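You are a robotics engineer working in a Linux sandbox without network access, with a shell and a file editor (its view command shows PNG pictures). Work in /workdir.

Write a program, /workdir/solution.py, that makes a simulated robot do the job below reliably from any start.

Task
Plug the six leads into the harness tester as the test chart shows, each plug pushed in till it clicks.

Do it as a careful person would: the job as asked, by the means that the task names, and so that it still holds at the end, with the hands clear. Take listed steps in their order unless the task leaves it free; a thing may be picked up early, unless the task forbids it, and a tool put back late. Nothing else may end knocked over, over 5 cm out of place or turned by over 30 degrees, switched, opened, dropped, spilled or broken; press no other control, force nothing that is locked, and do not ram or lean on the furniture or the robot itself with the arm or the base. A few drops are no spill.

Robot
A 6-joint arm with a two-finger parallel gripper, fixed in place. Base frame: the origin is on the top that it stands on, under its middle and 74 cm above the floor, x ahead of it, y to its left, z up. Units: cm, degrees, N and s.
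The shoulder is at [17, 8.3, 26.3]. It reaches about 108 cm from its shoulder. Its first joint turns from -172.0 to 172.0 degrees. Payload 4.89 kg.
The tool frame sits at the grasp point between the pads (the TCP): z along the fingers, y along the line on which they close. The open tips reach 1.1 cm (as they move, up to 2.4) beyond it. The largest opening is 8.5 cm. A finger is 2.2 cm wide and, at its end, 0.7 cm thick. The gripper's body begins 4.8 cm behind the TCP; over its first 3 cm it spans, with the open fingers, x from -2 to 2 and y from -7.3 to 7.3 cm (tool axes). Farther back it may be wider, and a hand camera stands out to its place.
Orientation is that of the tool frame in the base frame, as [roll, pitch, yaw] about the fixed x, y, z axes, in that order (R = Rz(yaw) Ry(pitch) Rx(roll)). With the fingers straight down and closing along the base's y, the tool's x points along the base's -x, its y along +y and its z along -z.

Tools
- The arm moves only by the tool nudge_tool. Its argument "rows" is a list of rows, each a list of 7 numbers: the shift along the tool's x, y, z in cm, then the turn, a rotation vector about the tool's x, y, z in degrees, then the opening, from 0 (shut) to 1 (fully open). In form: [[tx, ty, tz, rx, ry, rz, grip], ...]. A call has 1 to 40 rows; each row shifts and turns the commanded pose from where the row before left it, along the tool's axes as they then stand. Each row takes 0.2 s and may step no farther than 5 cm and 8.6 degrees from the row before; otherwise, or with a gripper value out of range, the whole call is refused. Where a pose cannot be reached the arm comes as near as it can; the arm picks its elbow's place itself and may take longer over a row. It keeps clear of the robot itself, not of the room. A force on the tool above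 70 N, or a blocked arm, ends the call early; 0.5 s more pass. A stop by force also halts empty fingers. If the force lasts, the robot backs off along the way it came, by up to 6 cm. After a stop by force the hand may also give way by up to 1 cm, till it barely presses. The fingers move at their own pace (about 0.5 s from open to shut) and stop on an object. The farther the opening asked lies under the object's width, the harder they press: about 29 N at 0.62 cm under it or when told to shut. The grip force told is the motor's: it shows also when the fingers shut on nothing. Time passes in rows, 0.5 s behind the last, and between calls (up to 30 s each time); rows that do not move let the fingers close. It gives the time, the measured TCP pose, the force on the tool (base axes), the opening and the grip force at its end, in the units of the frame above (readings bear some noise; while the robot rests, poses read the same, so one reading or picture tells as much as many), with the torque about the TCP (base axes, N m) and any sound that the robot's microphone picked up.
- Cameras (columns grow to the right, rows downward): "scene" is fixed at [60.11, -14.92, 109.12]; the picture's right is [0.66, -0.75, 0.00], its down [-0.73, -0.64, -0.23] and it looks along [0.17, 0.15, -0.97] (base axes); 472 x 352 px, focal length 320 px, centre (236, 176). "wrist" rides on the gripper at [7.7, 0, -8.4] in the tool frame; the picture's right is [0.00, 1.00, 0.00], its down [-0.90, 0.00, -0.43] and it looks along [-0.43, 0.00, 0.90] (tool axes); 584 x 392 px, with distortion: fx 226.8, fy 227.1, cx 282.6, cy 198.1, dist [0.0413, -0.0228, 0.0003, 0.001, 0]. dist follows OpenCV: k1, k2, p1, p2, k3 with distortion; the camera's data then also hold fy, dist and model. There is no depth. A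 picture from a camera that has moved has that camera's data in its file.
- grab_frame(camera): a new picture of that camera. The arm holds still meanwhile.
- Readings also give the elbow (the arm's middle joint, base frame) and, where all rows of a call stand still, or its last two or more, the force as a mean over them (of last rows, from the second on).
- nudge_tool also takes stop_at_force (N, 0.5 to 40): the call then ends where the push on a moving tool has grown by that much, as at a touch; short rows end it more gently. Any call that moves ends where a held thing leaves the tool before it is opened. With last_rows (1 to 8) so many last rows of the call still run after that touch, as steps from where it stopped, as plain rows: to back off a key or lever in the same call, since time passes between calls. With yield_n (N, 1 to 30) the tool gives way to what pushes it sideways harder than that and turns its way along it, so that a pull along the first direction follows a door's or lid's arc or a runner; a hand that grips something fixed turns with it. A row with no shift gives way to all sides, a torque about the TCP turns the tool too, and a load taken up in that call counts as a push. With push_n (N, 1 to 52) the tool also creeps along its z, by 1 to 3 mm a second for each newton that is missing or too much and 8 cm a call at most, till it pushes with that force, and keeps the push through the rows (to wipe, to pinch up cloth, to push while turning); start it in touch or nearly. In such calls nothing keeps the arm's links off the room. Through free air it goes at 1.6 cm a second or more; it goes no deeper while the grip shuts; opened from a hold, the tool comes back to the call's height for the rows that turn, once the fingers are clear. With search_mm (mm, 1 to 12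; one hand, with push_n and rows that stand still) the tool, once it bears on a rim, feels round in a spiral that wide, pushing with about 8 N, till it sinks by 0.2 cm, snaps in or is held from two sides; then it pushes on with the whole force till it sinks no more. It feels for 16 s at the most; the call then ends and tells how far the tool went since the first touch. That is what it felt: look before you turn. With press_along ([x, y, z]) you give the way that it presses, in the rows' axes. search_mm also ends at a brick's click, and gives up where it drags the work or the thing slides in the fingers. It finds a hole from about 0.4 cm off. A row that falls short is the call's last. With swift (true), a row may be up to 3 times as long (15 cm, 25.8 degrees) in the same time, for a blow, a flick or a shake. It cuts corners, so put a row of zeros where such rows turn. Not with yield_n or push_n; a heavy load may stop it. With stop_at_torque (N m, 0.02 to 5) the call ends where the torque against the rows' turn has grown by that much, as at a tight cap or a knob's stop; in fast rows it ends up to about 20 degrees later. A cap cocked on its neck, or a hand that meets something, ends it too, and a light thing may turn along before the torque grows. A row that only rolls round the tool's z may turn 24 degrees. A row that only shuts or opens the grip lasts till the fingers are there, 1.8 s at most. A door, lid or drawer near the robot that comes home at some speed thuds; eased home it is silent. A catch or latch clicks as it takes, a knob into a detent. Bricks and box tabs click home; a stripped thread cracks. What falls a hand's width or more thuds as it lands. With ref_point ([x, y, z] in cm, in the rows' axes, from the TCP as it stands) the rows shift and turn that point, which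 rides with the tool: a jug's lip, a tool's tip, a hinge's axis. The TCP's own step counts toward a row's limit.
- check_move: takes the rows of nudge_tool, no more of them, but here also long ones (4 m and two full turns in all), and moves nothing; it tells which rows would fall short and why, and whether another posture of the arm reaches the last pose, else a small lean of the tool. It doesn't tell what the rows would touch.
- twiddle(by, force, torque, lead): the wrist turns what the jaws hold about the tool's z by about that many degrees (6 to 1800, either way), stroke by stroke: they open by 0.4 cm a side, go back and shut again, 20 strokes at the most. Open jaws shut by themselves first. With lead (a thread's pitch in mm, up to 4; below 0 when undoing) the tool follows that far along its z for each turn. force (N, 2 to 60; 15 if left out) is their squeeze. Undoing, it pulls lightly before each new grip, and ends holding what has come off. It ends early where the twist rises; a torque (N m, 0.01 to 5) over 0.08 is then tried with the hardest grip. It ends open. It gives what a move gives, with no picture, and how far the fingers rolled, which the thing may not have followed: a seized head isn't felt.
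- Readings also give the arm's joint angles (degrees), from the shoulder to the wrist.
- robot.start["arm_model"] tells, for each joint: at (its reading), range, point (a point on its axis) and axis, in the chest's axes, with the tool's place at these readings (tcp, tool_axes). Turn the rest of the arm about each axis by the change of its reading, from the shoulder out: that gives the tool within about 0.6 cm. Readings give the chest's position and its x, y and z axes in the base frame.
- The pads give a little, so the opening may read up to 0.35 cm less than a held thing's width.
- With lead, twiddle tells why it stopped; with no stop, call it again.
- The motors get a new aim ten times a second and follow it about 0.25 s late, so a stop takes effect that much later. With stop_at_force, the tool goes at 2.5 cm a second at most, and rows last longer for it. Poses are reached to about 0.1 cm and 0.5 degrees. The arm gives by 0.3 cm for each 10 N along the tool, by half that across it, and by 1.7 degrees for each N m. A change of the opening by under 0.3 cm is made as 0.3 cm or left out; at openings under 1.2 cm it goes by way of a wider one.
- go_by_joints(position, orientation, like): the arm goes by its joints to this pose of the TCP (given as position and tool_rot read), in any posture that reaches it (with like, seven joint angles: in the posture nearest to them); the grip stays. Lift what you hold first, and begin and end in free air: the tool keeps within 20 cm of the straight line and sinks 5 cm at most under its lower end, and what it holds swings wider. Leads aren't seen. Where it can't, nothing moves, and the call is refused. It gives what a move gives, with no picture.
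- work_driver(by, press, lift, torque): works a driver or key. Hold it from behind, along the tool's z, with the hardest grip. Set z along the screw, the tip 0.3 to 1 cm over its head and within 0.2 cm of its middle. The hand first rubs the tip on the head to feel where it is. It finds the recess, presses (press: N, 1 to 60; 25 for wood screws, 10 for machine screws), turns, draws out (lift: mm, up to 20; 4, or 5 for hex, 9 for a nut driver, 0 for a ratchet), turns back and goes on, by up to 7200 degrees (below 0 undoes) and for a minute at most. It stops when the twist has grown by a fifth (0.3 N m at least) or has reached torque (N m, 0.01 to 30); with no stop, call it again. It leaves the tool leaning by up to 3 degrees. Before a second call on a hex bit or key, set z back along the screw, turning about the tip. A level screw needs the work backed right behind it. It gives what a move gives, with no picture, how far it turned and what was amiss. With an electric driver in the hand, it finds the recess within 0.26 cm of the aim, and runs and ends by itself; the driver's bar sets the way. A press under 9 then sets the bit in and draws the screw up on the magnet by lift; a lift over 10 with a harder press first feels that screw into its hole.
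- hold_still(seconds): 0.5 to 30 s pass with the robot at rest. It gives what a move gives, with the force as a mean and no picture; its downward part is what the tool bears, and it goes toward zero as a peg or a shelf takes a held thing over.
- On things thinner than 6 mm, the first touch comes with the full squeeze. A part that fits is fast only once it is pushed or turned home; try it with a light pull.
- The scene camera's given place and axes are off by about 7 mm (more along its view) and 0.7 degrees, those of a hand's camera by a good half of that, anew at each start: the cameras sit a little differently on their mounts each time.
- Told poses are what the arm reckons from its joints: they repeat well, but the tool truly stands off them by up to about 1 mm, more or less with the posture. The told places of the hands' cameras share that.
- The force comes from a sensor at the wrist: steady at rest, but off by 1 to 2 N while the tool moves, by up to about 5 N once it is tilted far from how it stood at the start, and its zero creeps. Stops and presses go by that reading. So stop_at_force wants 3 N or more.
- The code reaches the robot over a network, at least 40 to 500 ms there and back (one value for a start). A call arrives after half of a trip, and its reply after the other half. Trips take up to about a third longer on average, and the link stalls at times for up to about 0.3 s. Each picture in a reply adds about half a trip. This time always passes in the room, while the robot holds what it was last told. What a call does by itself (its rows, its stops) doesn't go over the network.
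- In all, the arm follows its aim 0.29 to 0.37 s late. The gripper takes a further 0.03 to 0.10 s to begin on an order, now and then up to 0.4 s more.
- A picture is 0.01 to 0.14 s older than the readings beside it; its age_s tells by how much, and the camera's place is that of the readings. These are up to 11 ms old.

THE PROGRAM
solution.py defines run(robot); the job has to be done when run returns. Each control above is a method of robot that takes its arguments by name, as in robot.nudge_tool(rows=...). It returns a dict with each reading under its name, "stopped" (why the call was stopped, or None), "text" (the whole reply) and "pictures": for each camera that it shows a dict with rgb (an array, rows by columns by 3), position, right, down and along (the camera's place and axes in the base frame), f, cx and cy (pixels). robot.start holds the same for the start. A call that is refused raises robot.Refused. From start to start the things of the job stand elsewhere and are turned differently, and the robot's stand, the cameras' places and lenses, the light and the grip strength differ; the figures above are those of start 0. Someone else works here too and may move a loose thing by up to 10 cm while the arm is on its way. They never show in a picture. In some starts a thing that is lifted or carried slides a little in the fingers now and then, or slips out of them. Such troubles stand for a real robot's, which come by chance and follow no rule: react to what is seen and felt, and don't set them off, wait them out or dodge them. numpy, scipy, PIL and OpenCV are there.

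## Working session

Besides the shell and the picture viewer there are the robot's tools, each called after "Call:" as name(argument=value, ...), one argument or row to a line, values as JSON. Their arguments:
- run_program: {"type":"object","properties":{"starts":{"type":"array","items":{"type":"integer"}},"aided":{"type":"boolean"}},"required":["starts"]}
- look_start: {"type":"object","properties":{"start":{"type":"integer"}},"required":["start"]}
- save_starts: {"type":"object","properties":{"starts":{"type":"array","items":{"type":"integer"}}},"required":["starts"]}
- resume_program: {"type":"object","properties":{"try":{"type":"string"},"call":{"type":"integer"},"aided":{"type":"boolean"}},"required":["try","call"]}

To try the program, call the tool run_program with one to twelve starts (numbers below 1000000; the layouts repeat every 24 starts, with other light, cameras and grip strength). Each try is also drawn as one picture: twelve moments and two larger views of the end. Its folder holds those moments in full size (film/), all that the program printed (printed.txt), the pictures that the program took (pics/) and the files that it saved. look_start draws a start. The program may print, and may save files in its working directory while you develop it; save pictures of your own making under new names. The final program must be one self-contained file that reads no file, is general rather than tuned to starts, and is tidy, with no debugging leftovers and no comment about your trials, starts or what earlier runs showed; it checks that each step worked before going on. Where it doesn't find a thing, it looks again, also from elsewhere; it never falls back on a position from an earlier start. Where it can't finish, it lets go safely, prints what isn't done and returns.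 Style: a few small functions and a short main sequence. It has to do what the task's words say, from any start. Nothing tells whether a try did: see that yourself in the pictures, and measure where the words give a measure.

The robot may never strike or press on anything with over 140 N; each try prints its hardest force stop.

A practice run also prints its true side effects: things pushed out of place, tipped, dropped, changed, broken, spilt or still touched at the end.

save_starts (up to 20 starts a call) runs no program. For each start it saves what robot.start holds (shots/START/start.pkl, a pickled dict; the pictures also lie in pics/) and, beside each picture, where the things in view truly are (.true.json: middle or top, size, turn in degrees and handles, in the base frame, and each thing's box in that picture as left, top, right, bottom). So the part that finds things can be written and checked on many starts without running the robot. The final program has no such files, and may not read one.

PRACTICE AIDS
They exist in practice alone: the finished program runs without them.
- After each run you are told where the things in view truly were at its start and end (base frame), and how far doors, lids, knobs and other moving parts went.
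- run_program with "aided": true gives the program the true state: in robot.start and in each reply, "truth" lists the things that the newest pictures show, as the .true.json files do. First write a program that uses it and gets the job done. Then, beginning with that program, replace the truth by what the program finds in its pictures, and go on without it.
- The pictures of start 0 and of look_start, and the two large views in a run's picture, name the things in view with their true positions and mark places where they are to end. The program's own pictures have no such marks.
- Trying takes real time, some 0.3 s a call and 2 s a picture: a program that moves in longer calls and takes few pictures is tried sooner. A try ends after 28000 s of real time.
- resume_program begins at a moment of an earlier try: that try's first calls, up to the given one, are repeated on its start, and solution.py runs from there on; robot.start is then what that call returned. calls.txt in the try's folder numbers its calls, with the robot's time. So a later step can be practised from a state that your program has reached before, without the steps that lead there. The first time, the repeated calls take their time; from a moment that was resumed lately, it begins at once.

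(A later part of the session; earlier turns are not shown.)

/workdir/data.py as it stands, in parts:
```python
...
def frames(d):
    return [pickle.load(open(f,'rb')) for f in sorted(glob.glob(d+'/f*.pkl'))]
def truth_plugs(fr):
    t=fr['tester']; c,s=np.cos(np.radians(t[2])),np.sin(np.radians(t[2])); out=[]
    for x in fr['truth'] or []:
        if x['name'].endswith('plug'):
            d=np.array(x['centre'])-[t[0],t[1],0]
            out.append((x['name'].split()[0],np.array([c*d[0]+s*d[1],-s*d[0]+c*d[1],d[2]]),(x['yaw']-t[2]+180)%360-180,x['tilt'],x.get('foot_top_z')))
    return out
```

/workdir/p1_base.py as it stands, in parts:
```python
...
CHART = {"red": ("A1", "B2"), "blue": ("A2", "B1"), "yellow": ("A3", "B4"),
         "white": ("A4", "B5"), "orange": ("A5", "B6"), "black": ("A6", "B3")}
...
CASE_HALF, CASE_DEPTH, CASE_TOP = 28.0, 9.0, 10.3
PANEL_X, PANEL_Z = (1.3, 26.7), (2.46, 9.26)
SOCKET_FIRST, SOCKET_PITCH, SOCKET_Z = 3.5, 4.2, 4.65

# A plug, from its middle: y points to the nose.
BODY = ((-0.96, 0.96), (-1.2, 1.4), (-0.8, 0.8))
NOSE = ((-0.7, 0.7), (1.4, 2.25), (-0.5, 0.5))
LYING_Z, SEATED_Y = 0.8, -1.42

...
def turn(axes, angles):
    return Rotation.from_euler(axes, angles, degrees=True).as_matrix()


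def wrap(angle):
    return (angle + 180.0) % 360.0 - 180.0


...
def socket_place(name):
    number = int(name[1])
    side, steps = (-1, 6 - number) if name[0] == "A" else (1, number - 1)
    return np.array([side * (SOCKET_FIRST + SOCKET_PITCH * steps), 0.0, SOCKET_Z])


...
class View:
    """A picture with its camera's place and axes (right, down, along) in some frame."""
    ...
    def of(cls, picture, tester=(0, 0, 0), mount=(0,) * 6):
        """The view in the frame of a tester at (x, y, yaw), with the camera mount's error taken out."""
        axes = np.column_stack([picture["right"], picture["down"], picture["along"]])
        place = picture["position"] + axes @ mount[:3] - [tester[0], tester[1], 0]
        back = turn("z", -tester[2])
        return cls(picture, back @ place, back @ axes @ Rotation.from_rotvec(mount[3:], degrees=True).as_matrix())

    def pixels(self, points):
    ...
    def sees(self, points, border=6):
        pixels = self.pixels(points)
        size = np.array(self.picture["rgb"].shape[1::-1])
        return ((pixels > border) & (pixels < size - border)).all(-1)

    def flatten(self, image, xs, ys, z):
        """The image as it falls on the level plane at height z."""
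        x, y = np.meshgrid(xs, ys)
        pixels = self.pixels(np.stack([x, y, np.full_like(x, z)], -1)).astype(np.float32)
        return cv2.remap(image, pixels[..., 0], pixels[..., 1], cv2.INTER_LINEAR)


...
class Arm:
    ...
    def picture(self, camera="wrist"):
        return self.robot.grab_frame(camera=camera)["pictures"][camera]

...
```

```bash
cd /workdir; cat p2_tester.py; cat dev.py; cat data.py; tail -n 60 solution.py; ls runs
```

```text
# ---------------------------------------------------------------- finding the tester

def spot_tester(view, xs, ys, yaws):
    """The best (score, pose) for a pale case top over blue panels, with green bench before them."""
    rgb = view.picture["rgb"].astype(np.float32) + 8
    red, green, blue = np.moveaxis(rgb, -1, 0)
    pale = np.float32((rgb.min(2) > 0.72 * rgb.max(2)) & (green > 90))
    bench = np.float32((green > 1.35 * red) & (green > 1.05 * blue))
    panel = np.float32((blue > 1.25 * red) & (blue > 0.97 * green))
    top = view.flatten(pale - bench - panel, xs, ys, CASE_TOP)
    floor = view.flatten(bench - pale, xs, ys, 0.0)
    face = view.flatten(panel, xs, ys, 4.0) + view.flatten(panel, xs, ys, 6.0)
    parts = ((top, 1.0, (0, CASE_HALF), (0, CASE_DEPTH)), (top, -0.3, (CASE_HALF + 1, CASE_HALF + 4), (0, CASE_DEPTH)),
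             (floor, 0.5, (0, CASE_HALF), (-8, -1)), (face, 0.7, PANEL_X, (-0.6, 0.6)))
    grid = np.stack(np.meshgrid(*[np.arange(-34.0, 35.0)] * 2), -1)
    best = (-np.inf, None)
    for yaw in yaws:
        x, y = np.moveaxis(grid @ turn("z", yaw)[:2, :2], -1, 0)
        score = 0
        for image, weight, (x0, x1), (y0, y1) in parts:
            kernel = np.float32((abs(x) >= x0) & (abs(x) <= x1) & (y >= y0) & (y <= y1))
            score = score + weight * cv2.filter2D(image, -1, kernel / kernel.sum(), borderType=cv2.BORDER_CONSTANT)
        row, column = np.unravel_index(score.argmax(), score.shape)
        if score[row, column] > best[0]:
            best = (score[row, column], np.array([xs[column], ys[row], yaw]))
    return best


def search_tester(picture, near=None):
    """The tester's rough pose in the base frame, or None."""
    view = View.of(picture)
    if near is None:
        span = np.arange(-130.0, 130.0)
        near = spot_tester(view, span, span, np.arange(-60.0, 300.0, 6.0))[1]
    span = np.arange(-45.0, 46.0)
    score, pose = spot_tester(view, near[0] + span, near[1] + span, near[2] + np.arange(-8.0, 8.5))
    return np.array([*pose[:2], wrap(pose[2])]) if score > 1.7 else None


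def panel_outline():
    """Points on the outlines of the blue panels, and their outward normals."""
    marks = []
    for side in (-1, 1):
        for x in np.linspace(PANEL_X[0] + 0.8, PANEL_X[1] - 0.8, 24):
            marks += [(side * x, 0, PANEL_Z[0], 0, 0, -1), (side * x, 0, PANEL_Z[1], 0, 0, 1)]
        for z in np.linspace(PANEL_Z[0] + 0.7, PANEL_Z[1] - 0.7, 10):
            marks += [(side * PANEL_X[0], 0, z, -side, 0, 0), (side * PANEL_X[1], 0, z, side, 0, 0)]
    return np.hsplit(np.array(marks, float), 2)


def panel_edges(view, reach):
    """Where the outline truly lies in a view: its points, their pixels and the edges' normals."""
    points, outward = panel_outline()
    pixels = view.pixels(points)
    normals = (view.pixels(points + 0.05 * np.cross(outward, [0, 1, 0])) - pixels)[:, ::-1] * [1, -1]
    normals /= np.linalg.norm(normals, axis=1, keepdims=True) + 1e-9
    scale = (normals * (view.pixels(points + 0.05 * outward) - pixels)).sum(1) / 0.05
    normals *= np.sign(scale)[:, None]
    steps = np.arange(-reach, reach + 0.01, 0.1)
    line = pixels[:, None] + steps[:, None] * normals[:, None]
    red = cv2.GaussianBlur(view.picture["rgb"][..., 0].astype(np.float32), (0, 0), 0.7 if reach < 5 else 1.5)
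    rise = np.gradient(map_coordinates(red, [line[..., 1], line[..., 0]], order=3, mode="nearest"), 0.1, axis=1)
    good = (rise.max(1) > 8) & (abs(scale) > 2.5) & view.sees(points, 8)
    return points[good], (pixels + steps[rise.argmax(1), None] * normals)[good], normals[good]


def fit_tester(arm, pictures):
    """Fit the tester's pose and the camera mount's error to the panel outlines; gives the share that fits."""
    guess = np.r_[arm.tester, arm.mount]
    for reach in (12, 8, 4, 2):
        edges = [panel_edges(View.of(p, guess[:3], guess[3:]), reach) for p in pictures]

        def misses(x):
            off = [((View.of(p, x[:3], x[3:]).pixels(points) - pixels) * normals).sum(1)
                   for p, (points, pixels, normals) in zip(pictures, edges)]
            return np.concatenate(off + [0.3 * x[3:]] * 25)

        fit = least_squares(misses, guess, loss="cauchy", f_scale=reach / 4)
        guess = fit.x
    arm.tester, arm.mount = guess[:3], guess[3:]
    off = fit.fun[:-6 * 25]
    return (abs(off) < 1).sum() / max(len(off), 60 * len(pictures))


def rough_tester(arm):
    """Look for the tester with the scene camera and the hand's camera, turning the hand between looks."""
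    pictures = list(arm.robot.start["pictures"].values())
    for heading in (45, 0, -45, 135, 180, None):
        for picture in pictures:
            pose = search_tester(picture)
            if pose is not None:
                return pose
        if heading is not None:
            place = arm.pose()[0]
            arm.move(([*place[:2], 45.0], (heading, 0, 20)))
            pictures = [arm.picture("scene"), arm.picture()]
    raise Trouble("the tester was not found")


def calibrate(arm):
    """Measure the tester and the camera's mount from several views of the socket face."""
    arm.tester = rough_tester(arm)
    place, angles = arm.pose()
    arm.move(([np.clip(place[0], -15, 10), min(place[1], -18), place[2]], angles), ([0, -24, 22], (0, 0, 50)))
    pictures = [arm.picture()]
    pose = search_tester(pictures[0], arm.tester)
    if pose is not None:
        arm.tester = pose
    if fit_tester(arm, pictures) < 0.5:
        raise Trouble("the tester's face was not recognised")
    top = np.array([[x, 2.0, CASE_TOP] for x in range(-24, 25)])
    columns, rows = View.of(pictures[0], arm.tester, arm.mount).pixels(top).round().astype(int).T
    arm.white = np.median(pictures[0]["rgb"][rows, columns], axis=0)
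    for pose in (([-12, -13, 9], (-30, 0, 55)), ([-16, -12, 8], (0, 0, 25)), ([-2, -12, 8], (35, 0, 35)),
                 ([2, -13, 8], (0, 0, 65)), ([8, -12, 8], (-35, 0, 35)), ([18, -12, 8], (0, 0, 25))):
        if arm.in_reach(*pose) and arm.can_follow([pose]):
            arm.move(pose)
            pictures.append(arm.picture())
            share = fit_tester(arm, pictures)
    if len(pictures) < 4 or share < 0.7:
        raise Trouble("the tester could not be measured")




# ---------------------------------------------------------------- dev only
import pickle, time
class Proxy:
    def __init__(s, robot):
        s._r = robot; s.start = robot.start; s.Refused = robot.Refused; s.n = 0; s.truth = None; s.arm = None; s.calls = 0
    def __getattr__(s, name):
        f = getattr(s._r, name)
        def call(**k):
            r = f(**k); s.calls += 1
            if name == 'grab_frame':
                s.n += 1; s.truth = r.get('truth'); a = s.arm
                pickle.dump(dict(pic=r['pictures'][k['camera']], truth=s.truth, tester=a.tester, mount=a.mount, white=a.white,
                                 reply={x: a.reply[x] for x in ('position', 'tool_rot', 'grip_width', 'clock')}, call=s.calls), open(f'f{s.n:03d}.pkl', 'wb'))
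            return r
        return call
_init = Arm.__init__
def _init2(self, robot):
    _init(self, robot); robot.arm = self
Arm.__init__ = _init2
import glob,pickle,numpy as np
def frames(d):
    return [pickle.load(open(f,'rb')) for f in sorted(glob.glob(d+'/f*.pkl'))]
def truth_plugs(fr):
    t=fr['tester']; c,s=np.cos(np.radians(t[2])),np.sin(np.radians(t[2])); out=[]
    for x in fr['truth'] or []:
        if x['name'].endswith('plug'):
            d=np.array(x['centre'])-[t[0],t[1],0]
            out.append((x['name'].split()[0],np.array([c*d[0]+s*d[1],-s*d[0]+c*d[1],d[2]]),(x['yaw']-t[2]+180)%360-180,x['tilt'],x.get('foot_top_z')))
    return out
    place, angles = arm.pose()
    arm.move(([np.clip(place[0], -15, 10), min(place[1], -18), place[2]], angles), ([0, -24, 22], (0, 0, 50)))
    pictures = [arm.picture()]
    pose = search_tester(pictures[0], arm.tester)
    if pose is not None:
        arm.tester = pose
    if fit_tester(arm, pictures) < 0.5:
        raise Trouble("the tester's face was not recognised")
    top = np.array([[x, 2.0, CASE_TOP] for x in range(-24, 25)])
    columns, rows = View.of(pictures[0], arm.tester, arm.mount).pixels(top).round().astype(int).T
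    arm.white = np.median(pictures[0]["rgb"][rows, columns], axis=0)
    for pose in (([-12, -13, 9], (-30, 0, 55)), ([-16, -12, 8], (0, 0, 25)), ([-2, -12, 8], (35, 0, 35)),
                 ([2, -13, 8], (0, 0, 65)), ([8, -12, 8], (-35, 0, 35)), ([18, -12, 8], (0, 0, 25))):
        if arm.in_reach(*pose) and arm.can_follow([pose]):
            arm.move(pose)
            pictures.append(arm.picture())
            share = fit_tester(arm, pictures)
    if len(pictures) < 4 or share < 0.7:
        raise Trouble("the tester could not be measured")




# ---------------------------------------------------------------- dev only
import pickle, time
class Proxy:
    def __init__(s, robot):
        s._r = robot; s.start = robot.start; s.Refused = robot.Refused; s.n = 0; s.truth = None; s.arm = None; s.calls = 0
    def __getattr__(s, name):
        f = getattr(s._r, name)
        def call(**k):
            r = f(**k); s.calls += 1
            if name == 'grab_frame':
                s.n += 1; s.truth = r.get('truth'); a = s.arm
                pickle.dump(dict(pic=r['pictures'][k['camera']], truth=s.truth, tester=a.tester, mount=a.mount, white=a.white,
                                 reply={x: a.reply[x] for x in ('position', 'tool_rot', 'grip_width', 'clock')}, call=s.calls), open(f'f{s.n:03d}.pkl', 'wb'))
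            return r
        return call
_init = Arm.__init__
def _init2(self, robot):
    _init(self, robot); robot.arm = self
Arm.__init__ = _init2
def run(robot):
    t0=time.time(); robot=Proxy(robot); arm=Arm(robot)
    _fit=fit_tester
    def ft(a,p):
        s=_fit(a,p); len(p) in (2,7) and print(round(s,2),a.tester.round(2),a.mount.round(2)); return s
    globals()['fit_tester']=ft
    calibrate(arm); print('white',arm.white,time.time()-t0)
    arm.opening=3.0
    for pose in (([17,-16,18],(0,0,28)),([-17,-16,18],(0,0,28)),([-20,-12,9],(20,0,20)),([-5,-10,9],(0,0,20)),([6,-10,9],(-20,0,20)),([16,-12,9],(-30,0,25))):
        if arm.in_reach(*pose): arm.move(pose); arm.look()
    bad=0
    rng=np.random.default_rng(int(abs(robot.start["position"][0])*100))
    arm.move(([0,-16,12],(0,0,20)))
    for i in range(10):
        pose=(np.array([rng.choice([-1,1])*rng.uniform(20,42),rng.uniform(-22,-3),3]),np.array([rng.uniform(-110,110),rng.uniform(-8,8),rng.uniform(5,50)]))
        a=arm.in_reach(*pose); r=robot.check_move(rows=arm.rows([pose],8,16))['text']
        if a!=('short' not in r): print('reach',pose[0].round(1),pose[1].round(0),a,r[:120])
    print('done',time.time()-t0)
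002_start1
004_start0
005_start0
006_start0
007_start0
008_start0
009_start0
010_start19
010_start8
011_start10
011_start15
011_start17
011_start21
011_start4
011_start9
```

View /workdir/start0/pics/000_scene.png

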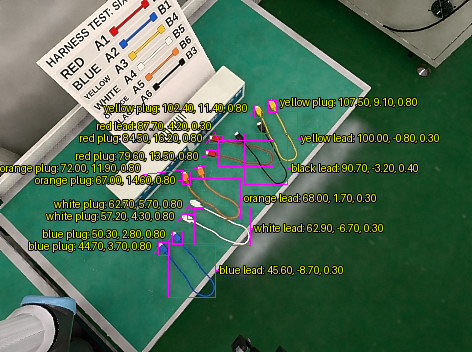

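```bash
cd /workdir; python -c "
from data import *
import cv2
fs=frames('runs/011_start4')
print(len(fs))
for i,f in enumerate(fs): print(i,f['reply']['grip_width'],f['reply']['position'],f['pic']['rgb'].shape)
ims=[cv2.cvtColor(f['pic']['rgb'],cv2.COLOR_RGB2BGR) for f in fs if f['reply']['grip_width']<4]
ims=ims[:6]
while len(ims)<6: ims.append(ims[0]*0)
cv2.imwrite('tmp/a.png',np.vstack([np.hstack(ims[0:2]),np.hstack(ims[2:4]),np.hstack(ims[4:6])]))
print(fs[-1]['truth'])
print(fs[-1]['pic'].keys())
"; nproc; free -g
```

```text
13
0 8.51 [74.17, -2.98, 21.95] (392, 584, 3)
1 8.51 [63.56, 6.78, 8.92] (392, 584, 3)
2 8.51 [60.04, 7.31, 8.06] (392, 584, 3)
3 8.51 [73.83, 7.52, 7.9] (392, 584, 3)
4 8.51 [77.97, 6.43, 8.03] (392, 584, 3)
5 8.51 [83.97, 7.37, 7.99] (392, 584, 3)
6 8.51 [93.85, 7.45, 7.96] (392, 584, 3)
7 3.04 [92.92, 3.36, 18.08] (392, 584, 3)
8 3.04 [58.9, 3.43, 17.95] (392, 584, 3)
9 3.04 [55.88, 7.45, 9.05] (392, 584, 3)
10 3.04 [70.93, 9.45, 9.0] (392, 584, 3)
11 3.04 [81.9, 9.31, 9.04] (392, 584, 3)
12 3.04 [91.88, 7.45, 8.97] (392, 584, 3)
[{'name': 'red lead', 'centre': [87.5, -4.0, 0.3], 'corners': [[93.6, -9.7, 0.2], [84.1, 5.8, 0.8], [79.5, 2.6, 0.8], [90.7, -11.9, 0.2]], 'top_z': 0.8}, {'name': 'red plug', 'centre': [78.3, 4.4, 0.8], 'size': [1.9, 1.6, 4.6], 'yaw': 35.0, 'tilt': 90, 'foot_top_z': [0.0, 1.6]}, {'name': 'red plug', 'centre': [82.9, 7.5, 0.8], 'size': [1.9, 1.6, 4.6], 'yaw': 35.0, 'tilt': 90, 'foot_top_z': [0.0, 1.6]}, {'name': 'blue lead', 'centre': [38.5, 4.5, 0.3], 'corners': [[46.0, 11.6, 0.8], [41.2, 14.5, 0.8], [32.9, -1.6, 0.2], [35.7, -3.6, 0.2]], 'top_z': 0.8}, {'name': 'blue plug', 'centre': [42.3, 16.3, 0.8], 'size': [1.9, 1.6, 4.6], 'yaw': -31.0, 'tilt': 90, 'foot_top_z': [0.0, 1.6]}, {'name': 'blue plug', 'centre': [47.1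, 13.4, 0.8], 'size': [1.9, 1.6, 4.6], 'yaw': -31.0, 'tilt': 90, 'foot_top_z': [0.0, 1.6]}, {'name': 'yellow lead', 'centre': [103.6, 5.0, 0.3], 'corners': [[109.6, 13.4, 0.8], [104.3, 15.3, 0.8], [98.8, -1.8, 0.2], [102.6, -3.6, 0.2]], 'top_z': 0.8}, {'name': 'yellow plug', 'centre': [105.0, 17.3, 0.8], 'size': [1.9, 1.6, 4.6], 'yaw': -19.0, 'tilt': 90, 'foot_top_z': [0.0, 1.6]}, {'name': 'yellow plug', 'centre': [110.3, 15.4, 0.8], 'size': [1.9, 1.6, 4.6], 'yaw': -19.0, 'tilt': 90, 'foot_top_z': [0.0, 1.6]}, {'name': 'white lead', 'centre': [52.9, -7.2, 0.3], 'corners': [[60.3, 0.0, 0.8], [55.5, 2.8, 0.8], [47.3, -13.4, 0.2], [50.8, -15.2, 0.2]], 'top_z': 0.8}, {'name': 'white plug', 'centre': [56.6, 4.6, 0.8], 'size': [1.9, 1.6, 4.6], 'yaw': -30.0, 'tilt': 90, 'foot_top_z': [0.0, 1.6]}, {'name': 'white plug', 'centre': [61.4, 1.8, 0.8], 'size': [1.9, 1.6, 4.6], 'yaw': -30.0, 'tilt': 90, 'foot_top_z': [0.0, 1.6]}, {'name': 'orange lead', 'centre': [64.5, 0.9, 0.3], 'corners': [[69.6, -5.9, 0.2], [58.7, 10.6, 0.8], [58.3, 9.6, 0.8], [66.9, -7.5, 0.2]], 'top_z': 0.8}, {'name': 'orange plug', 'centre': [59.7, 12.4, 0.8], 'size': [1.9, 1.6, 4.6], 'yaw': -28.0, 'tilt': 90, 'foot_top_z': [0.0, 1.6]}, {'name': 'orange plug', 'centre': [64.7, 9.8, 0.8], 'size': [1.9, 1.6, 4.6], 'yaw': -28.0, 'tilt': 90, 'foot_top_z': [0.0, 1.6]}, {'name': 'black lead', 'centre': [85.0, 3.7, 0.9], 'corners': [[92.2, 11.0, 0.8], [87.2, 13.6, 0.8], [79.4, -1.6, 0.7], [84.4, -3.9, 0.7]], 'top_z': 2.0}]
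dict_keys(['position', 'right', 'down', 'along', 'f', 'cx', 'cy', 'fy', 'dist', 'model', 'age_s', 'rgb'])
2
               total        used        free      shared  buff/cache   available
Mem:               3           0           3           0           0           3
Swap:              0           0           0
```

View /workdir/tmp/a.png

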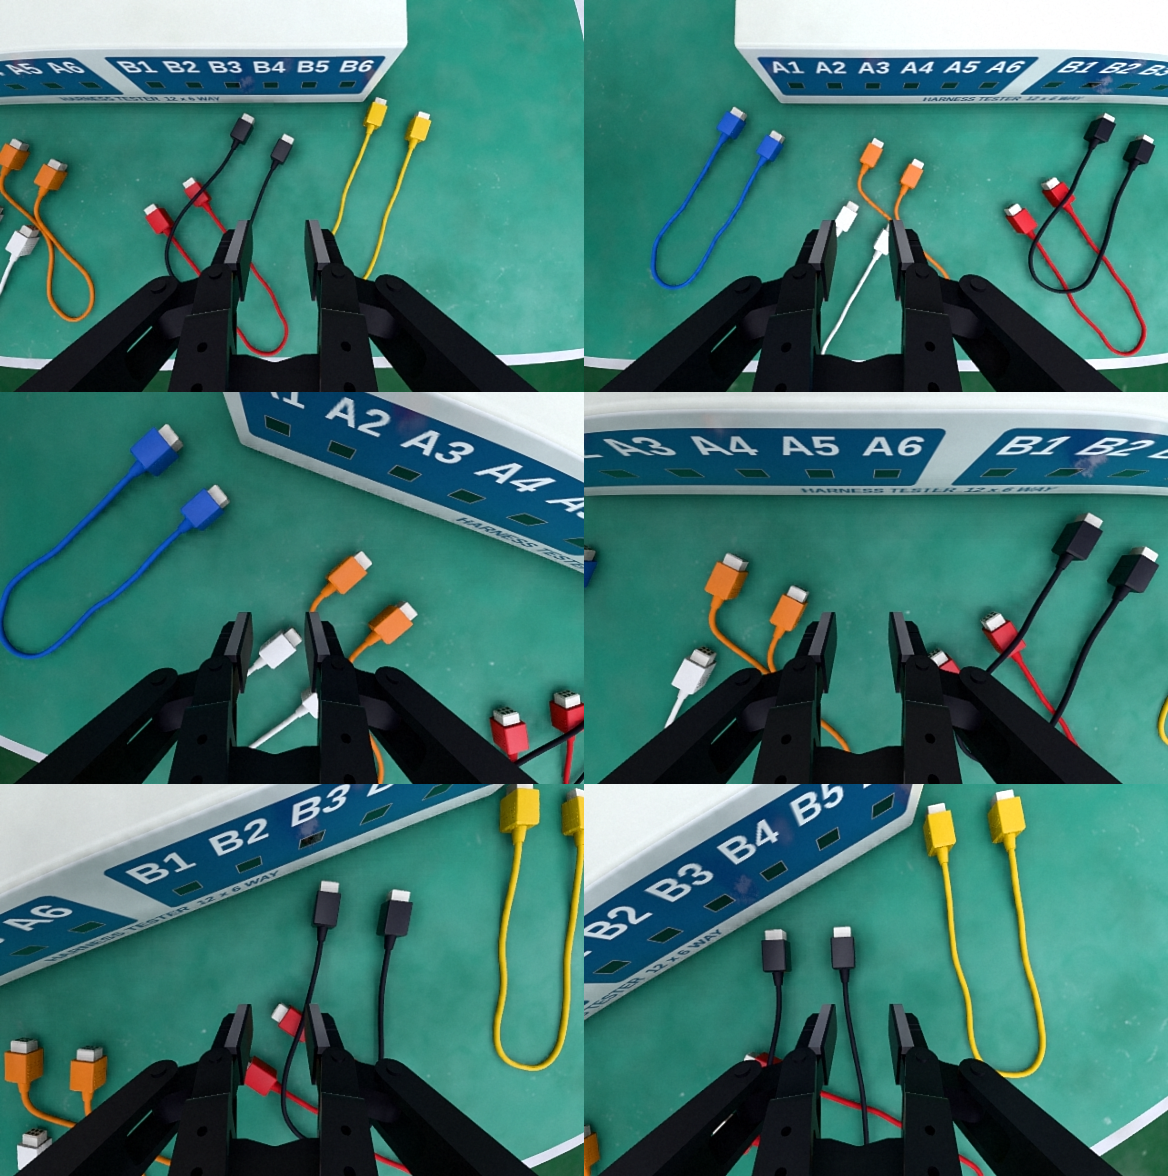

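```bash
cd /workdir
python - <<'E'
import pickle,json,glob
s=pickle.load(open('shots/0/start.pkl','rb'))
print(s['arm_model'])
for n in (0,14,8):
    for f in sorted(glob.glob(f'shots/{n}/pics/*scene*.true.json')):
        for t in json.load(open(f)) if isinstance(json.load(open(f)),list) else json.load(open(f))['things']:
            if 'plug' not in t['name'] and 'lead' not in t['name']: print(n,t)
E
python - <<'E'
import pickle,cv2,numpy as np,glob
import sys; sys.path.insert(0,'/workdir')
from data import *
fs=frames('/workdir/runs/011_start9')
ims=[]
for f in fs[1:7]:
    ims.append(cv2.cvtColor(f['pic']['rgb'],cv2.COLOR_RGB2BGR))
cv2.imwrite('/workdir/tmp/a.png',np.vstack([np.hstack(ims[0:2]),np.hstack(ims[2:4]),np.hstack(ims[4:6])]))
E
```

```text
{'at': [-52.97, 2.92, 0.0, 95.28, 98.25, 90.01, -52.97], 'range': [[-170.0, 170.0], [-95.0, 112.0], [0.0, 0.0], [2.0, 164.0], [-66.0, 273.0], [-170.0, 170.0], [-175.0, 175.0]], 'point': [[6.0, 0.0, 0.0], [17.02, 8.31, 0.0], [17.02, 8.31, 0.0], [7.86, -1.31, 42.45], [31.23, -32.28, 36.86], [41.37, -24.63, 36.86], [47.39, -32.63, 26.86]], 'axis': [[0.0, 0.0, 1.0], [0.7983, 0.6022, 0.0], [0.0, 0.0, 0.0], [0.7983, 0.6022, 0.0], [-0.7983, -0.6022, 0.0], [-0.6022, 0.7983, -0.0009], [0.0004, -0.0008, -1.0]], 'slides': [False, False, False, False, False, False, False], 'tcp': [47.4, -32.64, 12.66], 'tool_axes': [[-1.0, 0.0001, -0.0004], [0.0001, 1.0, -0.0008], [0.0004, -0.0008, -1.0]]}
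```

View /workdir/tmp/a.png

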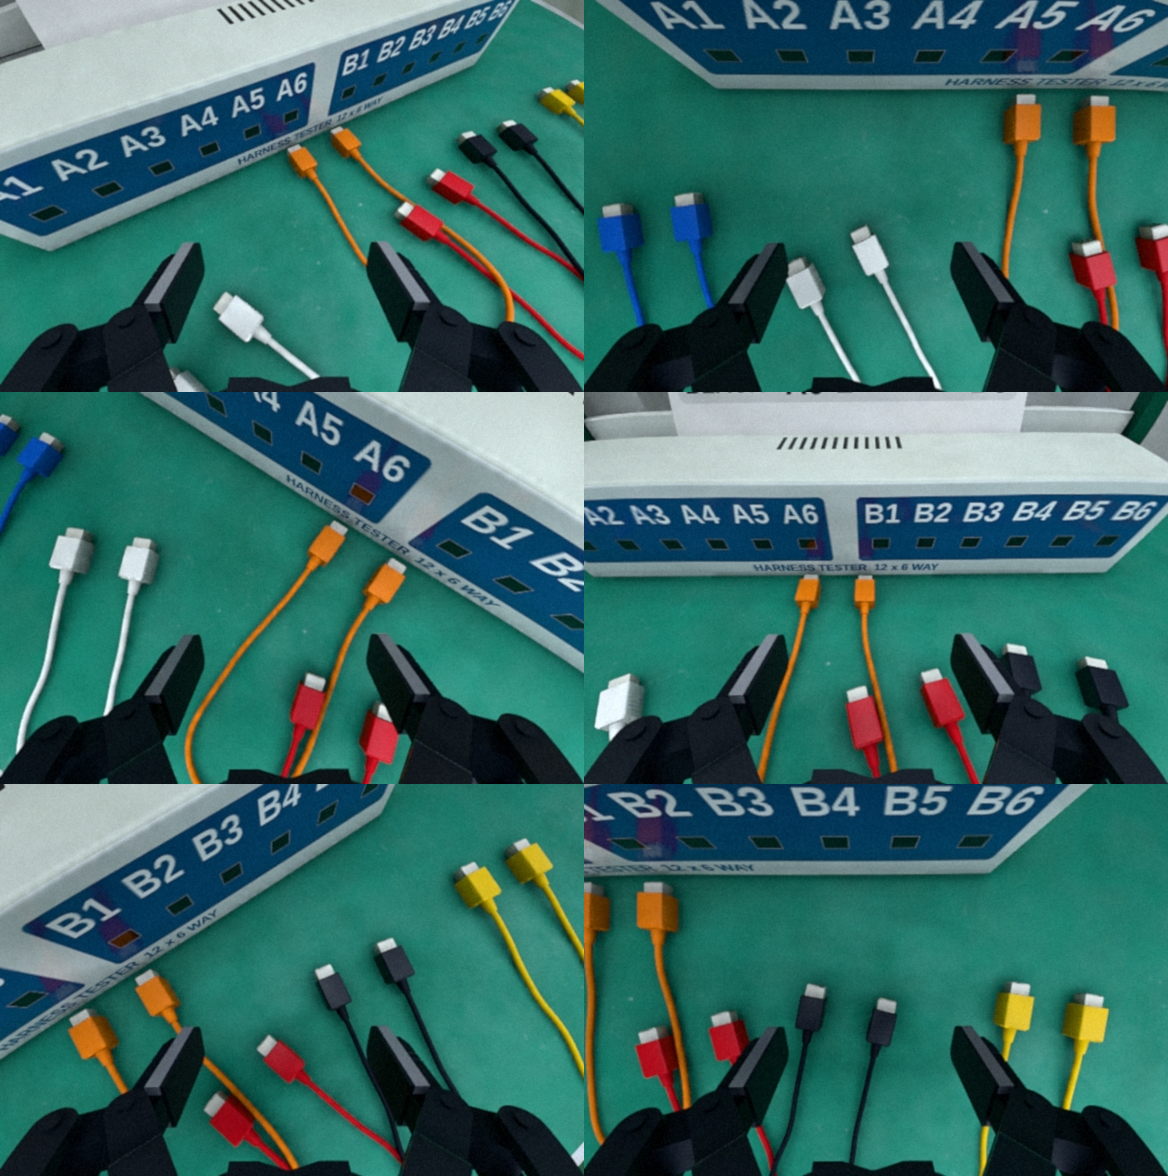

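```bash
cd /workdir; cat > p3_see.py <<'E'
# ---------------------------------------------------------------- finding plugs

@dataclass
class Plug:
    """A plug's middle and its (heading, roll, pitch); at zero it lies flat, nose toward the tester."""
    colour: str
    place: np.ndarray
    angles: np.ndarray
    match: float = 0.0

    @property
    def axes(self):
        return turn("ZYX", self.angles)

    def points(self, local):
        return self.place + np.asarray(local) @ self.axes.T


def corners(box):
    return np.array(list(itertools.product(*box)))


def colour_masks(rgb, white):
    """Which pixels show the bench, a plug's pale nose, and each lead's colour."""
    rgb = cv2.GaussianBlur(np.float32(rgb * 200.0 / white), (0, 0), 0.6)
    hue, strength, value = np.moveaxis(cv2.cvtColor(rgb, cv2.COLOR_RGB2HSV), -1, 0)
    green = rgb[..., 1] - rgb[..., 0]
    vivid = (strength > 0.42) & (value > 28)
    return {"bench": (hue > 120) & (hue < 192) & (green > 0.27 * value + 4),
            "nose": (strength < 0.27) & (value > 100),
            "white": (strength < 0.25) & (value > 68),
            "black": (green < 0.2 * value + 4) & (value < 100) & (strength * value < 26),
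            "red": vivid & ((hue > 330) | (hue < 15)), "orange": vivid & (hue >= 15) & (hue < 37),
            "yellow": vivid & (hue >= 37) & (hue < 85), "blue": vivid & (hue > 198) & (hue < 250) & (value > 40)}


def own_hand(pictures, white):
    """The pixels that the open hand covers: low in the picture, and never the bench or anything bright."""
    masks = [colour_masks(p["rgb"], white) for p in pictures]
    free = np.any([m["bench"] | m["nose"] for m in masks], axis=0)
    free[:len(free) // 2] = True
    hand = cv2.morphologyEx(np.uint8(~free), cv2.MORPH_OPEN, np.ones((5, 5)))
    return cv2.dilate(hand, np.ones((9, 9))) > 0


def cover(pixels, grid, soft=2.0):
    """How far each point of a grid lies inside the hull of some pixels, from 0 to 1."""
    hull = pixels[cv2.convexHull(np.float32(pixels), returnPoints=False)[:, 0]]
    normals = (np.roll(hull, -1, 0) - hull)[:, ::-1] * [1, -1]
    normals /= np.linalg.norm(normals, axis=1, keepdims=True) + 1e-9
    return np.clip(0.5 - (grid @ normals.T - (hull * normals).sum(1)).max(-1) / soft, 0, 1)


class Sight:
    """A view sorted by colour. What the hand, the tester and seated plugs cover is left out."""

    def __init__(self, view, white, hand, seated=()):
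        self.view = view
        pic = view.picture
        self.grid = np.stack(np.meshgrid(*map(np.arange, pic["rgb"].shape[1::-1])), -1).astype(float)
        lens = np.array([[pic["f"], 0, pic["cx"]], [0, pic["fy"], pic["cy"]], [0, 0, 1]])
        flat = cv2.undistortPoints(self.grid.reshape(-1, 1, 2), lens, np.array(pic["dist"])).reshape(self.grid.shape)
        self.rays = np.dstack([flat, np.ones(flat.shape[:2])]) @ view.axes.T
        front = view.place[1] - view.place[2] * self.rays[..., 1] / np.minimum(self.rays[..., 2], -1e-3)
        self.shown = ~hand & ~self.meets((-CASE_HALF - 0.4, -0.15, -1), (CASE_HALF + 0.4, 25, CASE_TOP + 0.3))
        self.shown &= (front > BENCH_FRONT) & (front < 20) & ((flat ** 2).sum(-1) < 2.2)
        for name in seated:
            self.shown &= ~self.meets(socket_place(name) - [1.2, 2.9, 1.1], socket_place(name) + [1.2, 0, 1.1])
        self.masks = {name: mask & self.shown for name, mask in colour_masks(pic["rgb"], white).items()}

    def meets(self, low, high):
        """Which pixels look at this upright box."""
        ends = [(np.array(corner) - self.view.place) / (self.rays + 1e-9) for corner in (low, high)]
        return np.minimum(*ends).max(-1).clip(0) < np.maximum(*ends).min(-1)

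    def patch(self, plug, margin=3.0):
        """The pixels around a plug: their places, how much each shows body and nose, and their weights."""
        middle = self.view.pixels(plug.place)
        half = margin * self.view.picture["f"] / max((plug.place - self.view.place) @ self.view.axes[:, 2], 4.0)
        left, top = np.maximum(middle - half, 0).astype(int)
        right, bottom = np.maximum(middle + half, 0).astype(int)
        step = 1 + int(half > 45)
        window = np.s_[top:bottom:step, left:right:step]
        body, nose = (cv2.GaussianBlur(np.float32(self.masks[name]), (0, 0), 0.7)[window].ravel()
                      for name in (plug.colour, "nose"))
        known = (self.masks["bench"] | self.masks["nose"] | self.masks[plug.colour])[window].ravel()
        return self.grid[window].reshape(-1, 2), body, nose, np.where(known, 1.0, 0.25) * self.shown[window].ravel()

    def draw(self, plug, grid):
        """How much the plug's body and nose would cover each pixel of a grid."""
        body, boot, nose = (cover(self.view.pixels(plug.points(part)), grid) for part in (corners(BODY), BOOT, corners(NOSE)))
        body = np.maximum(body, boot)
        if plug.colour == "white":
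            return [np.maximum(body, nose)] * 2
        if (self.view.place - plug.place) @ plug.axes[:, 1] > BODY[1][1]:
            return body * (1 - nose), nose
        return body, nose * (1 - body)

    def misses(self, plug, patch):
        grid, body, nose, weight = patch
        drawn_body, drawn_nose = self.draw(plug, grid)
        return np.r_[weight * (drawn_body - body), weight * (drawn_nose - nose) * (plug.colour != "white")]

    def match(self, plug, patch):
        """About 1 where a plug lies just so, and under 0.5 where none does."""
        grid, body, nose, weight = patch
        drawn_body, drawn_nose = self.draw(plug, grid)
        near = cover(self.view.pixels(plug.points(corners(((-1.35, 1.35), (-2.2, 2.7), (-0.8, 0.8))))), grid)
        wrong = weight * near * (abs(drawn_body - body) + (plug.colour != "white") * 1.5 * drawn_nose * (1 - nose))
        return ((weight * drawn_body).sum() - wrong.sum()) / max(drawn_body.sum(), 30.0)


def fit_plug(sights, plug, free=(0, 1, 3)):
    """Fit those of the plug's six coordinates that are free to its outline in the sights."""
    patches = [sight.patch(plug) for sight in sights]
    start, scale = np.r_[plug.place, plug.angles], np.array([1, 1, 1, 30, 30, 30.0])
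    spread = np.eye(6)[list(free)] * scale

    def moved(change):
        return Plug(plug.colour, *np.split(start + change @ spread, 2))

    def misses(change):
        return np.concatenate([s.misses(moved(change), p) for s, p in zip(sights, patches)] + [3 * change])

    fitted = moved(least_squares(misses, np.zeros(len(free)), diff_step=1e-3, xtol=2e-3, ftol=1e-4, max_nfev=25).x)
    fitted.angles = wrap(fitted.angles)
    fitted.match = np.mean([s.match(fitted, p) for s, p in zip(sights, patches)])
    return fitted


def find_plugs(sight, colour):
    """The plugs of one colour that lie in a sight, the clearest first."""
    xs, ys = sight.view.place[:2, None] + np.arange(-30, 30, 0.15)
    flat = sight.view.flatten(np.float32(sight.masks[colour]), xs, ys, 1.1)
    bulk = cv2.GaussianBlur(flat, (0, 0), 0.6 / 0.15)
    plugs = []
    for _ in range(6):
        row, column = np.unravel_index(bulk.argmax(), bulk.shape)
        if bulk[row, column] < 0.55:
            break
        cv2.circle(bulk, (int(column), int(row)), 12, 0, -1)
        guesses = [Plug(colour, np.array([xs[column], ys[row], LYING_Z]), np.array([heading, 0.0, 0.0]))
                   for heading in range(-180, 180, 20)]
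        patch = sight.patch(guesses[0])
        best = max(guesses, key=lambda guess: sight.match(guess, patch))
        plugs += [fit_plug([sight], guess) for guess in (best, Plug(colour, best.place, best.angles + [180, 0, 0]))]
    return distinct(plugs)


def distinct(plugs, least=0.45):
    """The two best of some finds that are not the same plug."""
    kept = []
    for plug in sorted(plugs, key=lambda plug: -plug.match):
        if plug.match > least and all(np.linalg.norm(plug.place - other.place) > 1.7 for other in kept):
            kept.append(plug)
    return kept[:2]


E
python - <<'E'
s=open('/workdir/p1_base.py').read()
s=s.replace("LYING_Z, SEATED_Y = 0.8, -1.42","BOOT = np.array([(x * r, y, z * r) for y, r in ((-1.2, 0.4), (-2.6, 0.25)) for x in (-1, 1) for z in (-1, 1)])\nLYING_Z, SEATED_Y = 0.8, -1.42")
s=s.replace("SOCKET_FIRST, SOCKET_PITCH, SOCKET_Z = 3.5, 4.2, 4.65","SOCKET_FIRST, SOCKET_PITCH, SOCKET_Z = 3.5, 4.2, 4.65\nBENCH_FRONT = -32.0")
open('/workdir/p1_base.py','w').write(s)
E
cat > tv.py <<'E'
import sys,time,glob
exec(open('p1_base.py').read()+open('p2_tester.py').read()+open('p3_see.py').read())
from data import *
for d in sys.argv[1:]:
    fs=frames(d); T,M,W=fs[-1]['tester'],fs[-1]['mount'],fs[-1]['white']
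    op=[f for f in fs if f['reply']['grip_width']>8]; cl=[f for f in fs if f['reply']['grip_width']<4]
    hands={True:own_hand([f['pic'] for f in op],W),False:own_hand([f['pic'] for f in cl],W)}
    truth={}
    for f in fs:
        f['tester']=T
        for c,p,y,t,ft in truth_plugs(f): truth[(c,round(p[0]),round(p[1]))]=(c,p,y)
    errs=[];t0=time.time();n=0
    for i,f in enumerate(fs):
        s=Sight(View.of(f['pic'],T,M),W,hands[f['reply']['grip_width']>8])
        for c in CHART:
            ps=find_plugs(s,c); n+=1
            tr=[t for t in truth.values() if t[0]==c]
            for p in ps:
                t=min(tr,key=lambda t:np.linalg.norm(t[1]-p.place))
                e=turn('z',-t[2])@(p.place-t[1]); ey=wrap(p.angles[0]-t[2])
                dist=np.linalg.norm(p.place-s.view.place)
                if np.hypot(*e[:2])>.5 or abs(ey)>12: print(d,i,c,'BAD',p.place.round(1),e.round(1),round(ey),round(p.match,2),round(dist))
                else: errs.append((e[0],e[1],ey,p.match,dist))
            for t in tr:
                pl=Plug(c,t[1],np.array([t[2],0,0]))
                if s.view.sees(pl.place,25) and np.linalg.norm(pl.place-s.view.place)<36 and not any(np.linalg.norm(p.place-t[1])<.8 for p in ps):
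                    px=s.view.pixels(pl.points([[0,-1.5,0],[0,0,0],[0,2,0]])).astype(int)
                    if s.view.sees(pl.points([[0,-1.5,0],[0,0,0],[0,2,0]])).all() and s.shown[px[:,1],px[:,0]].all(): print(d,i,c,'MISSED',t[1].round(1),round(s.match(pl,s.patch(pl)),2))
    e=np.array(errs); print(d,len(e),'mean',e.mean(0).round(2),'sd',e.std(0).round(2),'match pct',np.percentile(e[:,3],[5,25,50]).round(2),'t',round((time.time()-t0)/n,2))
E
OMP_NUM_THREADS=1 python tv.py runs/011_start4 runs/011_start9
```

```text
runs/011_start4 0 yellow BAD [29.1 -2.3  0.8] [ 0.1 -0.2  0. ] -46 0.5 50
runs/011_start4 0 white BAD [ 12.6 -17.8   0.8] [23.6 13.4  0. ] -126 0.6 36
runs/011_start4 0 white MISSED [-14.5 -17.7   0.8] 0.13
runs/011_start4 1 black BAD [ -4.7 -14.9   0.8] [ -9.8 -17.6   0. ] -177 0.61 21
runs/011_start4 1 black BAD [-18.3  -6.9   0.8] [-25.6 -17.    0. ] 5 0.5 22
runs/011_start4 1 black MISSED [12.3 -3.9  0.8] 0.41
runs/011_start4 2 red BAD [  7.4 -12.    0.8] [ 0.3 -0.3  0. ] -111 0.66 30
runs/011_start4 2 black BAD [ -7.7 -13.9   0.8] [-12.9 -18.1   0. ] -96 0.49 21
runs/011_start4 2 black BAD [-24.1 -14.2   0.8] [-27.3 -26.1   0. ] -160 0.48 21
runs/011_start4 3 red MISSED [  7.  -12.    0.8] 0.12
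runs/011_start4 3 black BAD [ -9.2 -18.2   0.8] [-12.3 -22.7   0. ] -151 0.56 21
runs/011_start4 4 red BAD [  2.1 -15.    0.8] [-0.2  0.2  0. ] 178 0.8 18
runs/011_start4 9 red BAD [  7.5 -12.    0.8] [ 0.4 -0.4  0. ] -113 0.68 35
runs/011_start4 10 black MISSED [17.2 -6.6  0.8] 0.38
runs/011_start4 12 orange BAD [-11.8 -10.    0.8] [-0.4 -0.6  0. ] 140 0.62 35
runs/011_start4 81 mean [-1.100e-01 -2.000e-02 -1.400e-01  7.900e-01  2.669e+01] sd [0.08 0.09 2.11 0.11 6.59] match pct [0.56 0.74 0.82] t 0.67
runs/011_start9 0 black BAD [-22.7 -30.4   0.8] [-31.4 -26.3   0. ] -180 0.61 38
runs/011_start9 1 black BAD [-29.4  -9.2   0.8] [-42.4  -7.    0. ] 163 0.67 26
runs/011_start9 1 black BAD [-22.8 -11.2   0.8] [-35.5  -7.6   0. ] 113 0.64 22
runs/011_start9 1 black MISSED [ 13.5 -11.2   0.8] 0.21
runs/011_start9 2 red BAD [  7.9 -13.2   0.8] [ 0.7 -0.2  0. ] -93 0.75 30
runs/011_start9 2 black BAD [ -5.7 -15.3   0.8] [-17.9  -8.    0. ] -131 0.57 22
runs/011_start9 2 black BAD [-24.9 -15.4   0.8] [-36.6 -12.1   0. ] 163 0.49 21
runs/011_start9 3 black BAD [-12.2 -29.    0.8] [-21.4 -22.7   0. ] -149 0.54 28
runs/011_start9 3 black BAD [ -8.3 -18.6   0.8] [-19.7 -11.8   0. ] -162 0.45 21
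runs/011_start9 4 black BAD [ -7.3 -15.3   0.8] [-19.5  -8.3   0. ] -140 0.73 20
runs/011_start9 4 black BAD [-13.4 -16.7   0.8] [-25.1 -11.    0. ] -149 0.59 24
runs/011_start9 4 black MISSED [ 18.9 -12.3   0.8] 0.33
runs/011_start9 5 black BAD [-11.6  -7.9   0.8] [-25.2  -2.    0. ] 140 0.69 28
runs/011_start9 5 black BAD [ -4.4 -10.9   0.8] [-17.5  -3.5   0. ] 171 0.67 23
runs/011_start9 5 black MISSED [ 13.5 -11.2   0.8] 0.6
runs/011_start9 5 black MISSED [ 18.9 -12.3   0.8] 0.47
runs/011_start9 6 orange BAD [-4.  -2.8  0.8] [-0.1  0.4  0. ] 42 0.64 29
runs/011_start9 7 black BAD [ -3.  -29.7   0.8] [-12.3 -21.6   0. ] 171 0.64 39
runs/011_start9 7 black BAD [  0.4 -27.3   0.8] [ -9.5 -18.5   0. ] -130 0.52 36
runs/011_start9 7 black MISSED [ 13.5 -11.2   0.8] 0.6
runs/011_start9 7 black MISSED [ 18.9 -12.3   0.8] 0.63
runs/011_start9 8 black BAD [ -6.9 -24.8   0.8] [-17.1 -17.6   0. ] -82 0.46 32
runs/011_start9 8 black BAD [ -9.1 -25.1   0.8] [-19.2 -18.3   0. ] -6 0.45 32
runs/011_start9 9 red BAD [  7.8 -13.6   0.8] [ 0.5 -0.6  0. ] -141 0.62 35
runs/011_start9 9 orange BAD [ 2.2 -3.1  0.8] [0.4 0.3 0. ] -16 0.82 31
runs/011_start9 9 black BAD [ -4.7 -19.8   0.8] [-16.  -12.1   0. ] 57 0.48 28
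runs/011_start9 10 red MISSED [  1.8 -14.4   0.8] 0.28
runs/011_start9 10 black BAD [-19.3 -21.2   0.8] [-29.9 -16.5   0. ] -98 0.46 28
runs/011_start9 10 black MISSED [ 13.5 -11.2   0.8] 0.26
runs/011_start9 11 red MISSED [  7.2 -13.2   0.8] 0.42
runs/011_start9 11 black BAD [-14.4 -16.2   0.8] [-26.2 -10.7   0. ] 141 0.6 31
runs/011_start9 11 black BAD [-10.5 -15.    0.8] [-22.6  -8.7   0. ] -157 0.58 28
runs/011_start9 11 black MISSED [ 13.5 -11.2   0.8] 0.5
runs/011_start9 11 black MISSED [ 18.9 -12.3   0.8] 0.38
runs/011_start9 12 red MISSED [  7.2 -13.2   0.8] 0.03
runs/011_start9 12 black BAD [ -3.1 -13.4   0.8] [-15.8  -5.6   0. ] 123 0.6 29
runs/011_start9 80 mean [ 0.12  0.08 -0.03  0.84 26.83] sd [0.11 0.1  1.57 0.07 6.69] match pct [0.68 0.82 0.85] t 0.84
```

```bash
cd /workdir; cat > vm.py <<'E'
import sys
exec(open('p1_base.py').read()+open('p2_tester.py').read()+open('p3_see.py').read())
from data import *
COL=dict(bench=(0,90,0),nose=(200,200,255),white=(255,255,255),black=(120,0,160),red=(255,0,0),orange=(255,140,0),yellow=(255,255,0),blue=(0,80,255))
def paint(s):
    im=np.full(s.view.picture['rgb'].shape,110,np.uint8); im[~s.shown]=0
    for k in ('bench','white','black','nose','red','orange','yellow','blue'): im[s.masks[k]]=COL[k]
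    return im
if __name__=='__main__':
    d=sys.argv[1]; fs=frames(d); T,M,W=fs[-1]['tester'],fs[-1]['mount'],fs[-1]['white']
    op=[f for f in fs if f['reply']['grip_width']>8][:7]
    hand=own_hand([f['pic'] for f in op],W)
    rows=[]
    for i in map(int,sys.argv[2:]):
        s=Sight(View.of(fs[i]['pic'],T,M),W,hand)
        rows.append(np.hstack([fs[i]['pic']['rgb'],paint(s)]))
    cv2.imwrite('tmp/a.png',np.vstack(rows)[...,::-1]); print(W)
E
python vm.py runs/011_start9 1 4 5
```

```text
[200. 217. 214.]
```

View /workdir/tmp/a.png

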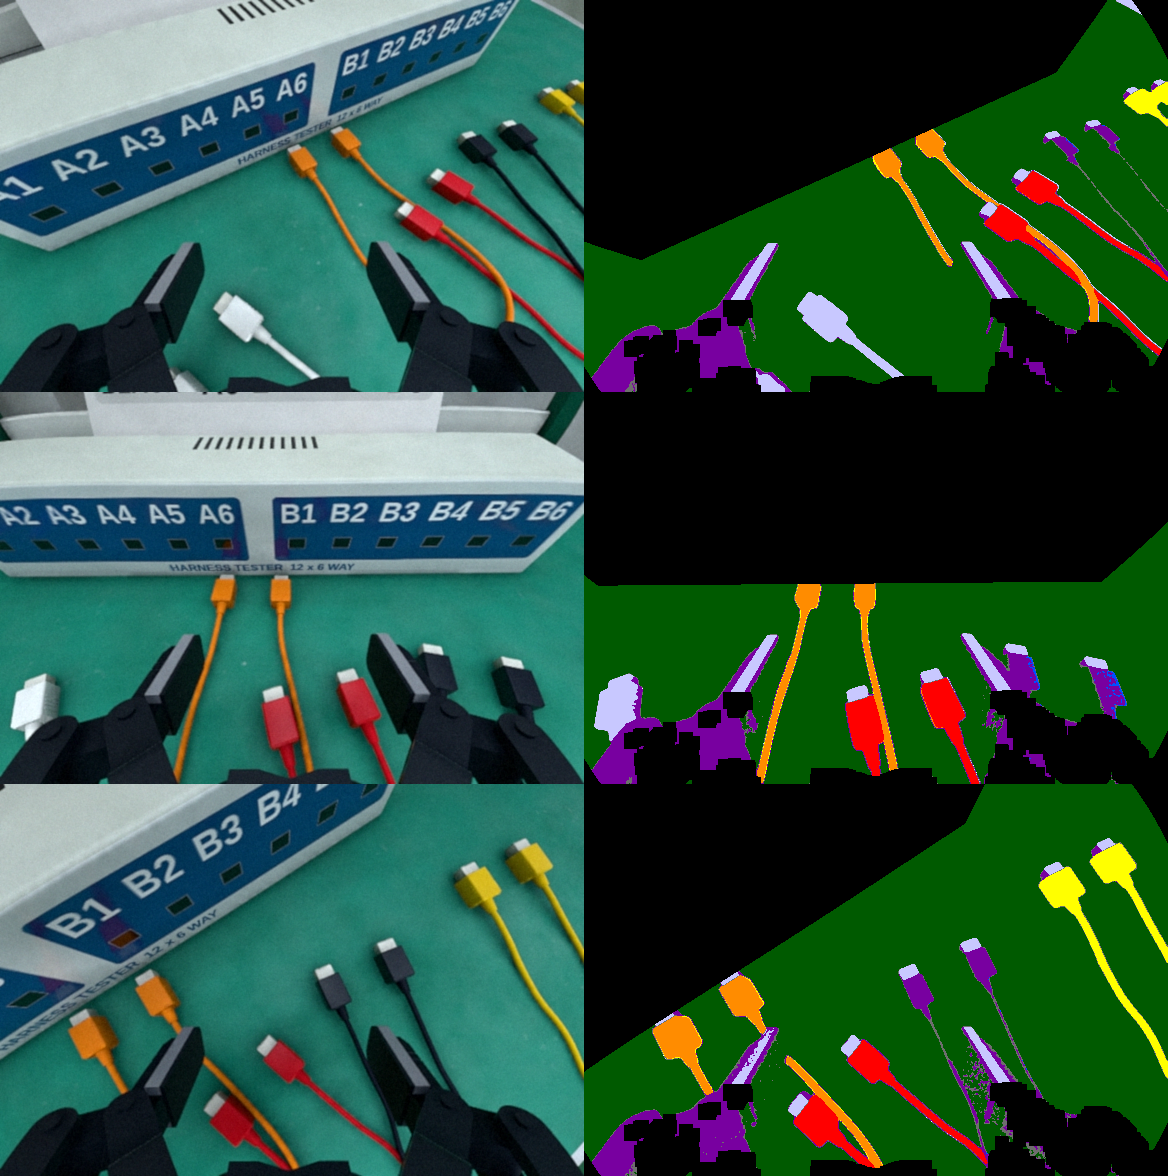

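```bash
cd /workdir; python - <<'E'
s=open('p3_see.py').read()
s=s.replace('''    green = rgb[..., 1] - rgb[..., 0]
''','''    green = rgb[..., 1] - rgb[..., 0]
    teal = (hue > 120) & (hue < 192)
    green /= max(np.median(np.append(green[teal & (green > 25)], 55.0)), 35.0)
''')
s=s.replace('''"bench": (hue > 120) & (hue < 192) & (green > 0.27 * value + 4),''','''"bench": teal & (green > 0.4) & (strength > 0.27),''')
s=s.replace('''"black": (green < 0.2 * value + 4) & (value < 100) & (strength * value < 26),''','''"black": (green <= 0.4) & (value < 100) & (strength * value < 30) & (green > -0.25),''')
s=s.replace('''    masks = [colour_masks(p["rgb"], white) for p in pictures]
    free = np.any([m["bench"] | m["nose"] for m in masks], axis=0)
''','''    free = np.any([colour_masks(p["rgb"], white)["bench"] for p in pictures], axis=0)
''').replace("and never the bench or anything bright","and never the bench")
open('p3_see.py','w').write(s)
E
python vm.py runs/011_start9 1 4 5; OMP_NUM_THREADS=1 python tv.py runs/011_start4 runs/011_start9
```

```text
[200. 217. 214.]
runs/011_start4 0 yellow BAD [29.1 -2.3  0.8] [ 0.1 -0.2  0. ] -46 0.5 50
runs/011_start4 1 black BAD [17.  -6.5  0.8] [-0.2  0.   0. ] -71 0.58 37
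runs/011_start4 2 red BAD [  7.4 -12.    0.8] [ 0.3 -0.3  0. ] -111 0.66 30
runs/011_start4 4 red BAD [  2.2 -15.    0.8] [-0.2  0.1  0. ] 175 0.77 18
runs/011_start4 9 red BAD [  7.5 -12.    0.8] [ 0.4 -0.4  0. ] -113 0.68 35
runs/011_start4 11 red BAD [  6.9 -12.    0.8] [-0.1  0.   0. ] -175 0.48 20
runs/011_start4 12 orange BAD [-11.8 -10.    0.8] [-0.4 -0.5  0. ] 140 0.62 35
runs/011_start4 83 mean [-1.000e-01 -2.000e-02 -3.000e-02  8.300e-01  2.707e+01] sd [0.07 0.07 1.49 0.07 6.72] match pct [0.67 0.79 0.83] t 0.62
runs/011_start9 2 red BAD [  7.9 -13.2   0.8] [ 0.7 -0.2  0. ] -93 0.75 30
runs/011_start9 6 red BAD [  7.3 -13.    0.8] [0.1 0.1 0. ] -174 0.67 21
runs/011_start9 6 orange BAD [-3.9 -2.9  0.8] [-0.1  0.4  0. ] 40 0.64 29
runs/011_start9 8 black BAD [ 13.5 -11.    0.8] [0.  0.1 0. ] -21 0.61 42
runs/011_start9 9 red BAD [  7.8 -13.6   0.8] [ 0.5 -0.5  0. ] -142 0.62 35
runs/011_start9 10 black BAD [ 19.6 -12.2   0.8] [0.7 0.2 0. ] -66 0.69 32
runs/011_start9 88 mean [ 0.12  0.09 -0.27  0.84 27.22] sd [0.1  0.08 1.42 0.06 6.83] match pct [0.72 0.81 0.85] t 0.68
```

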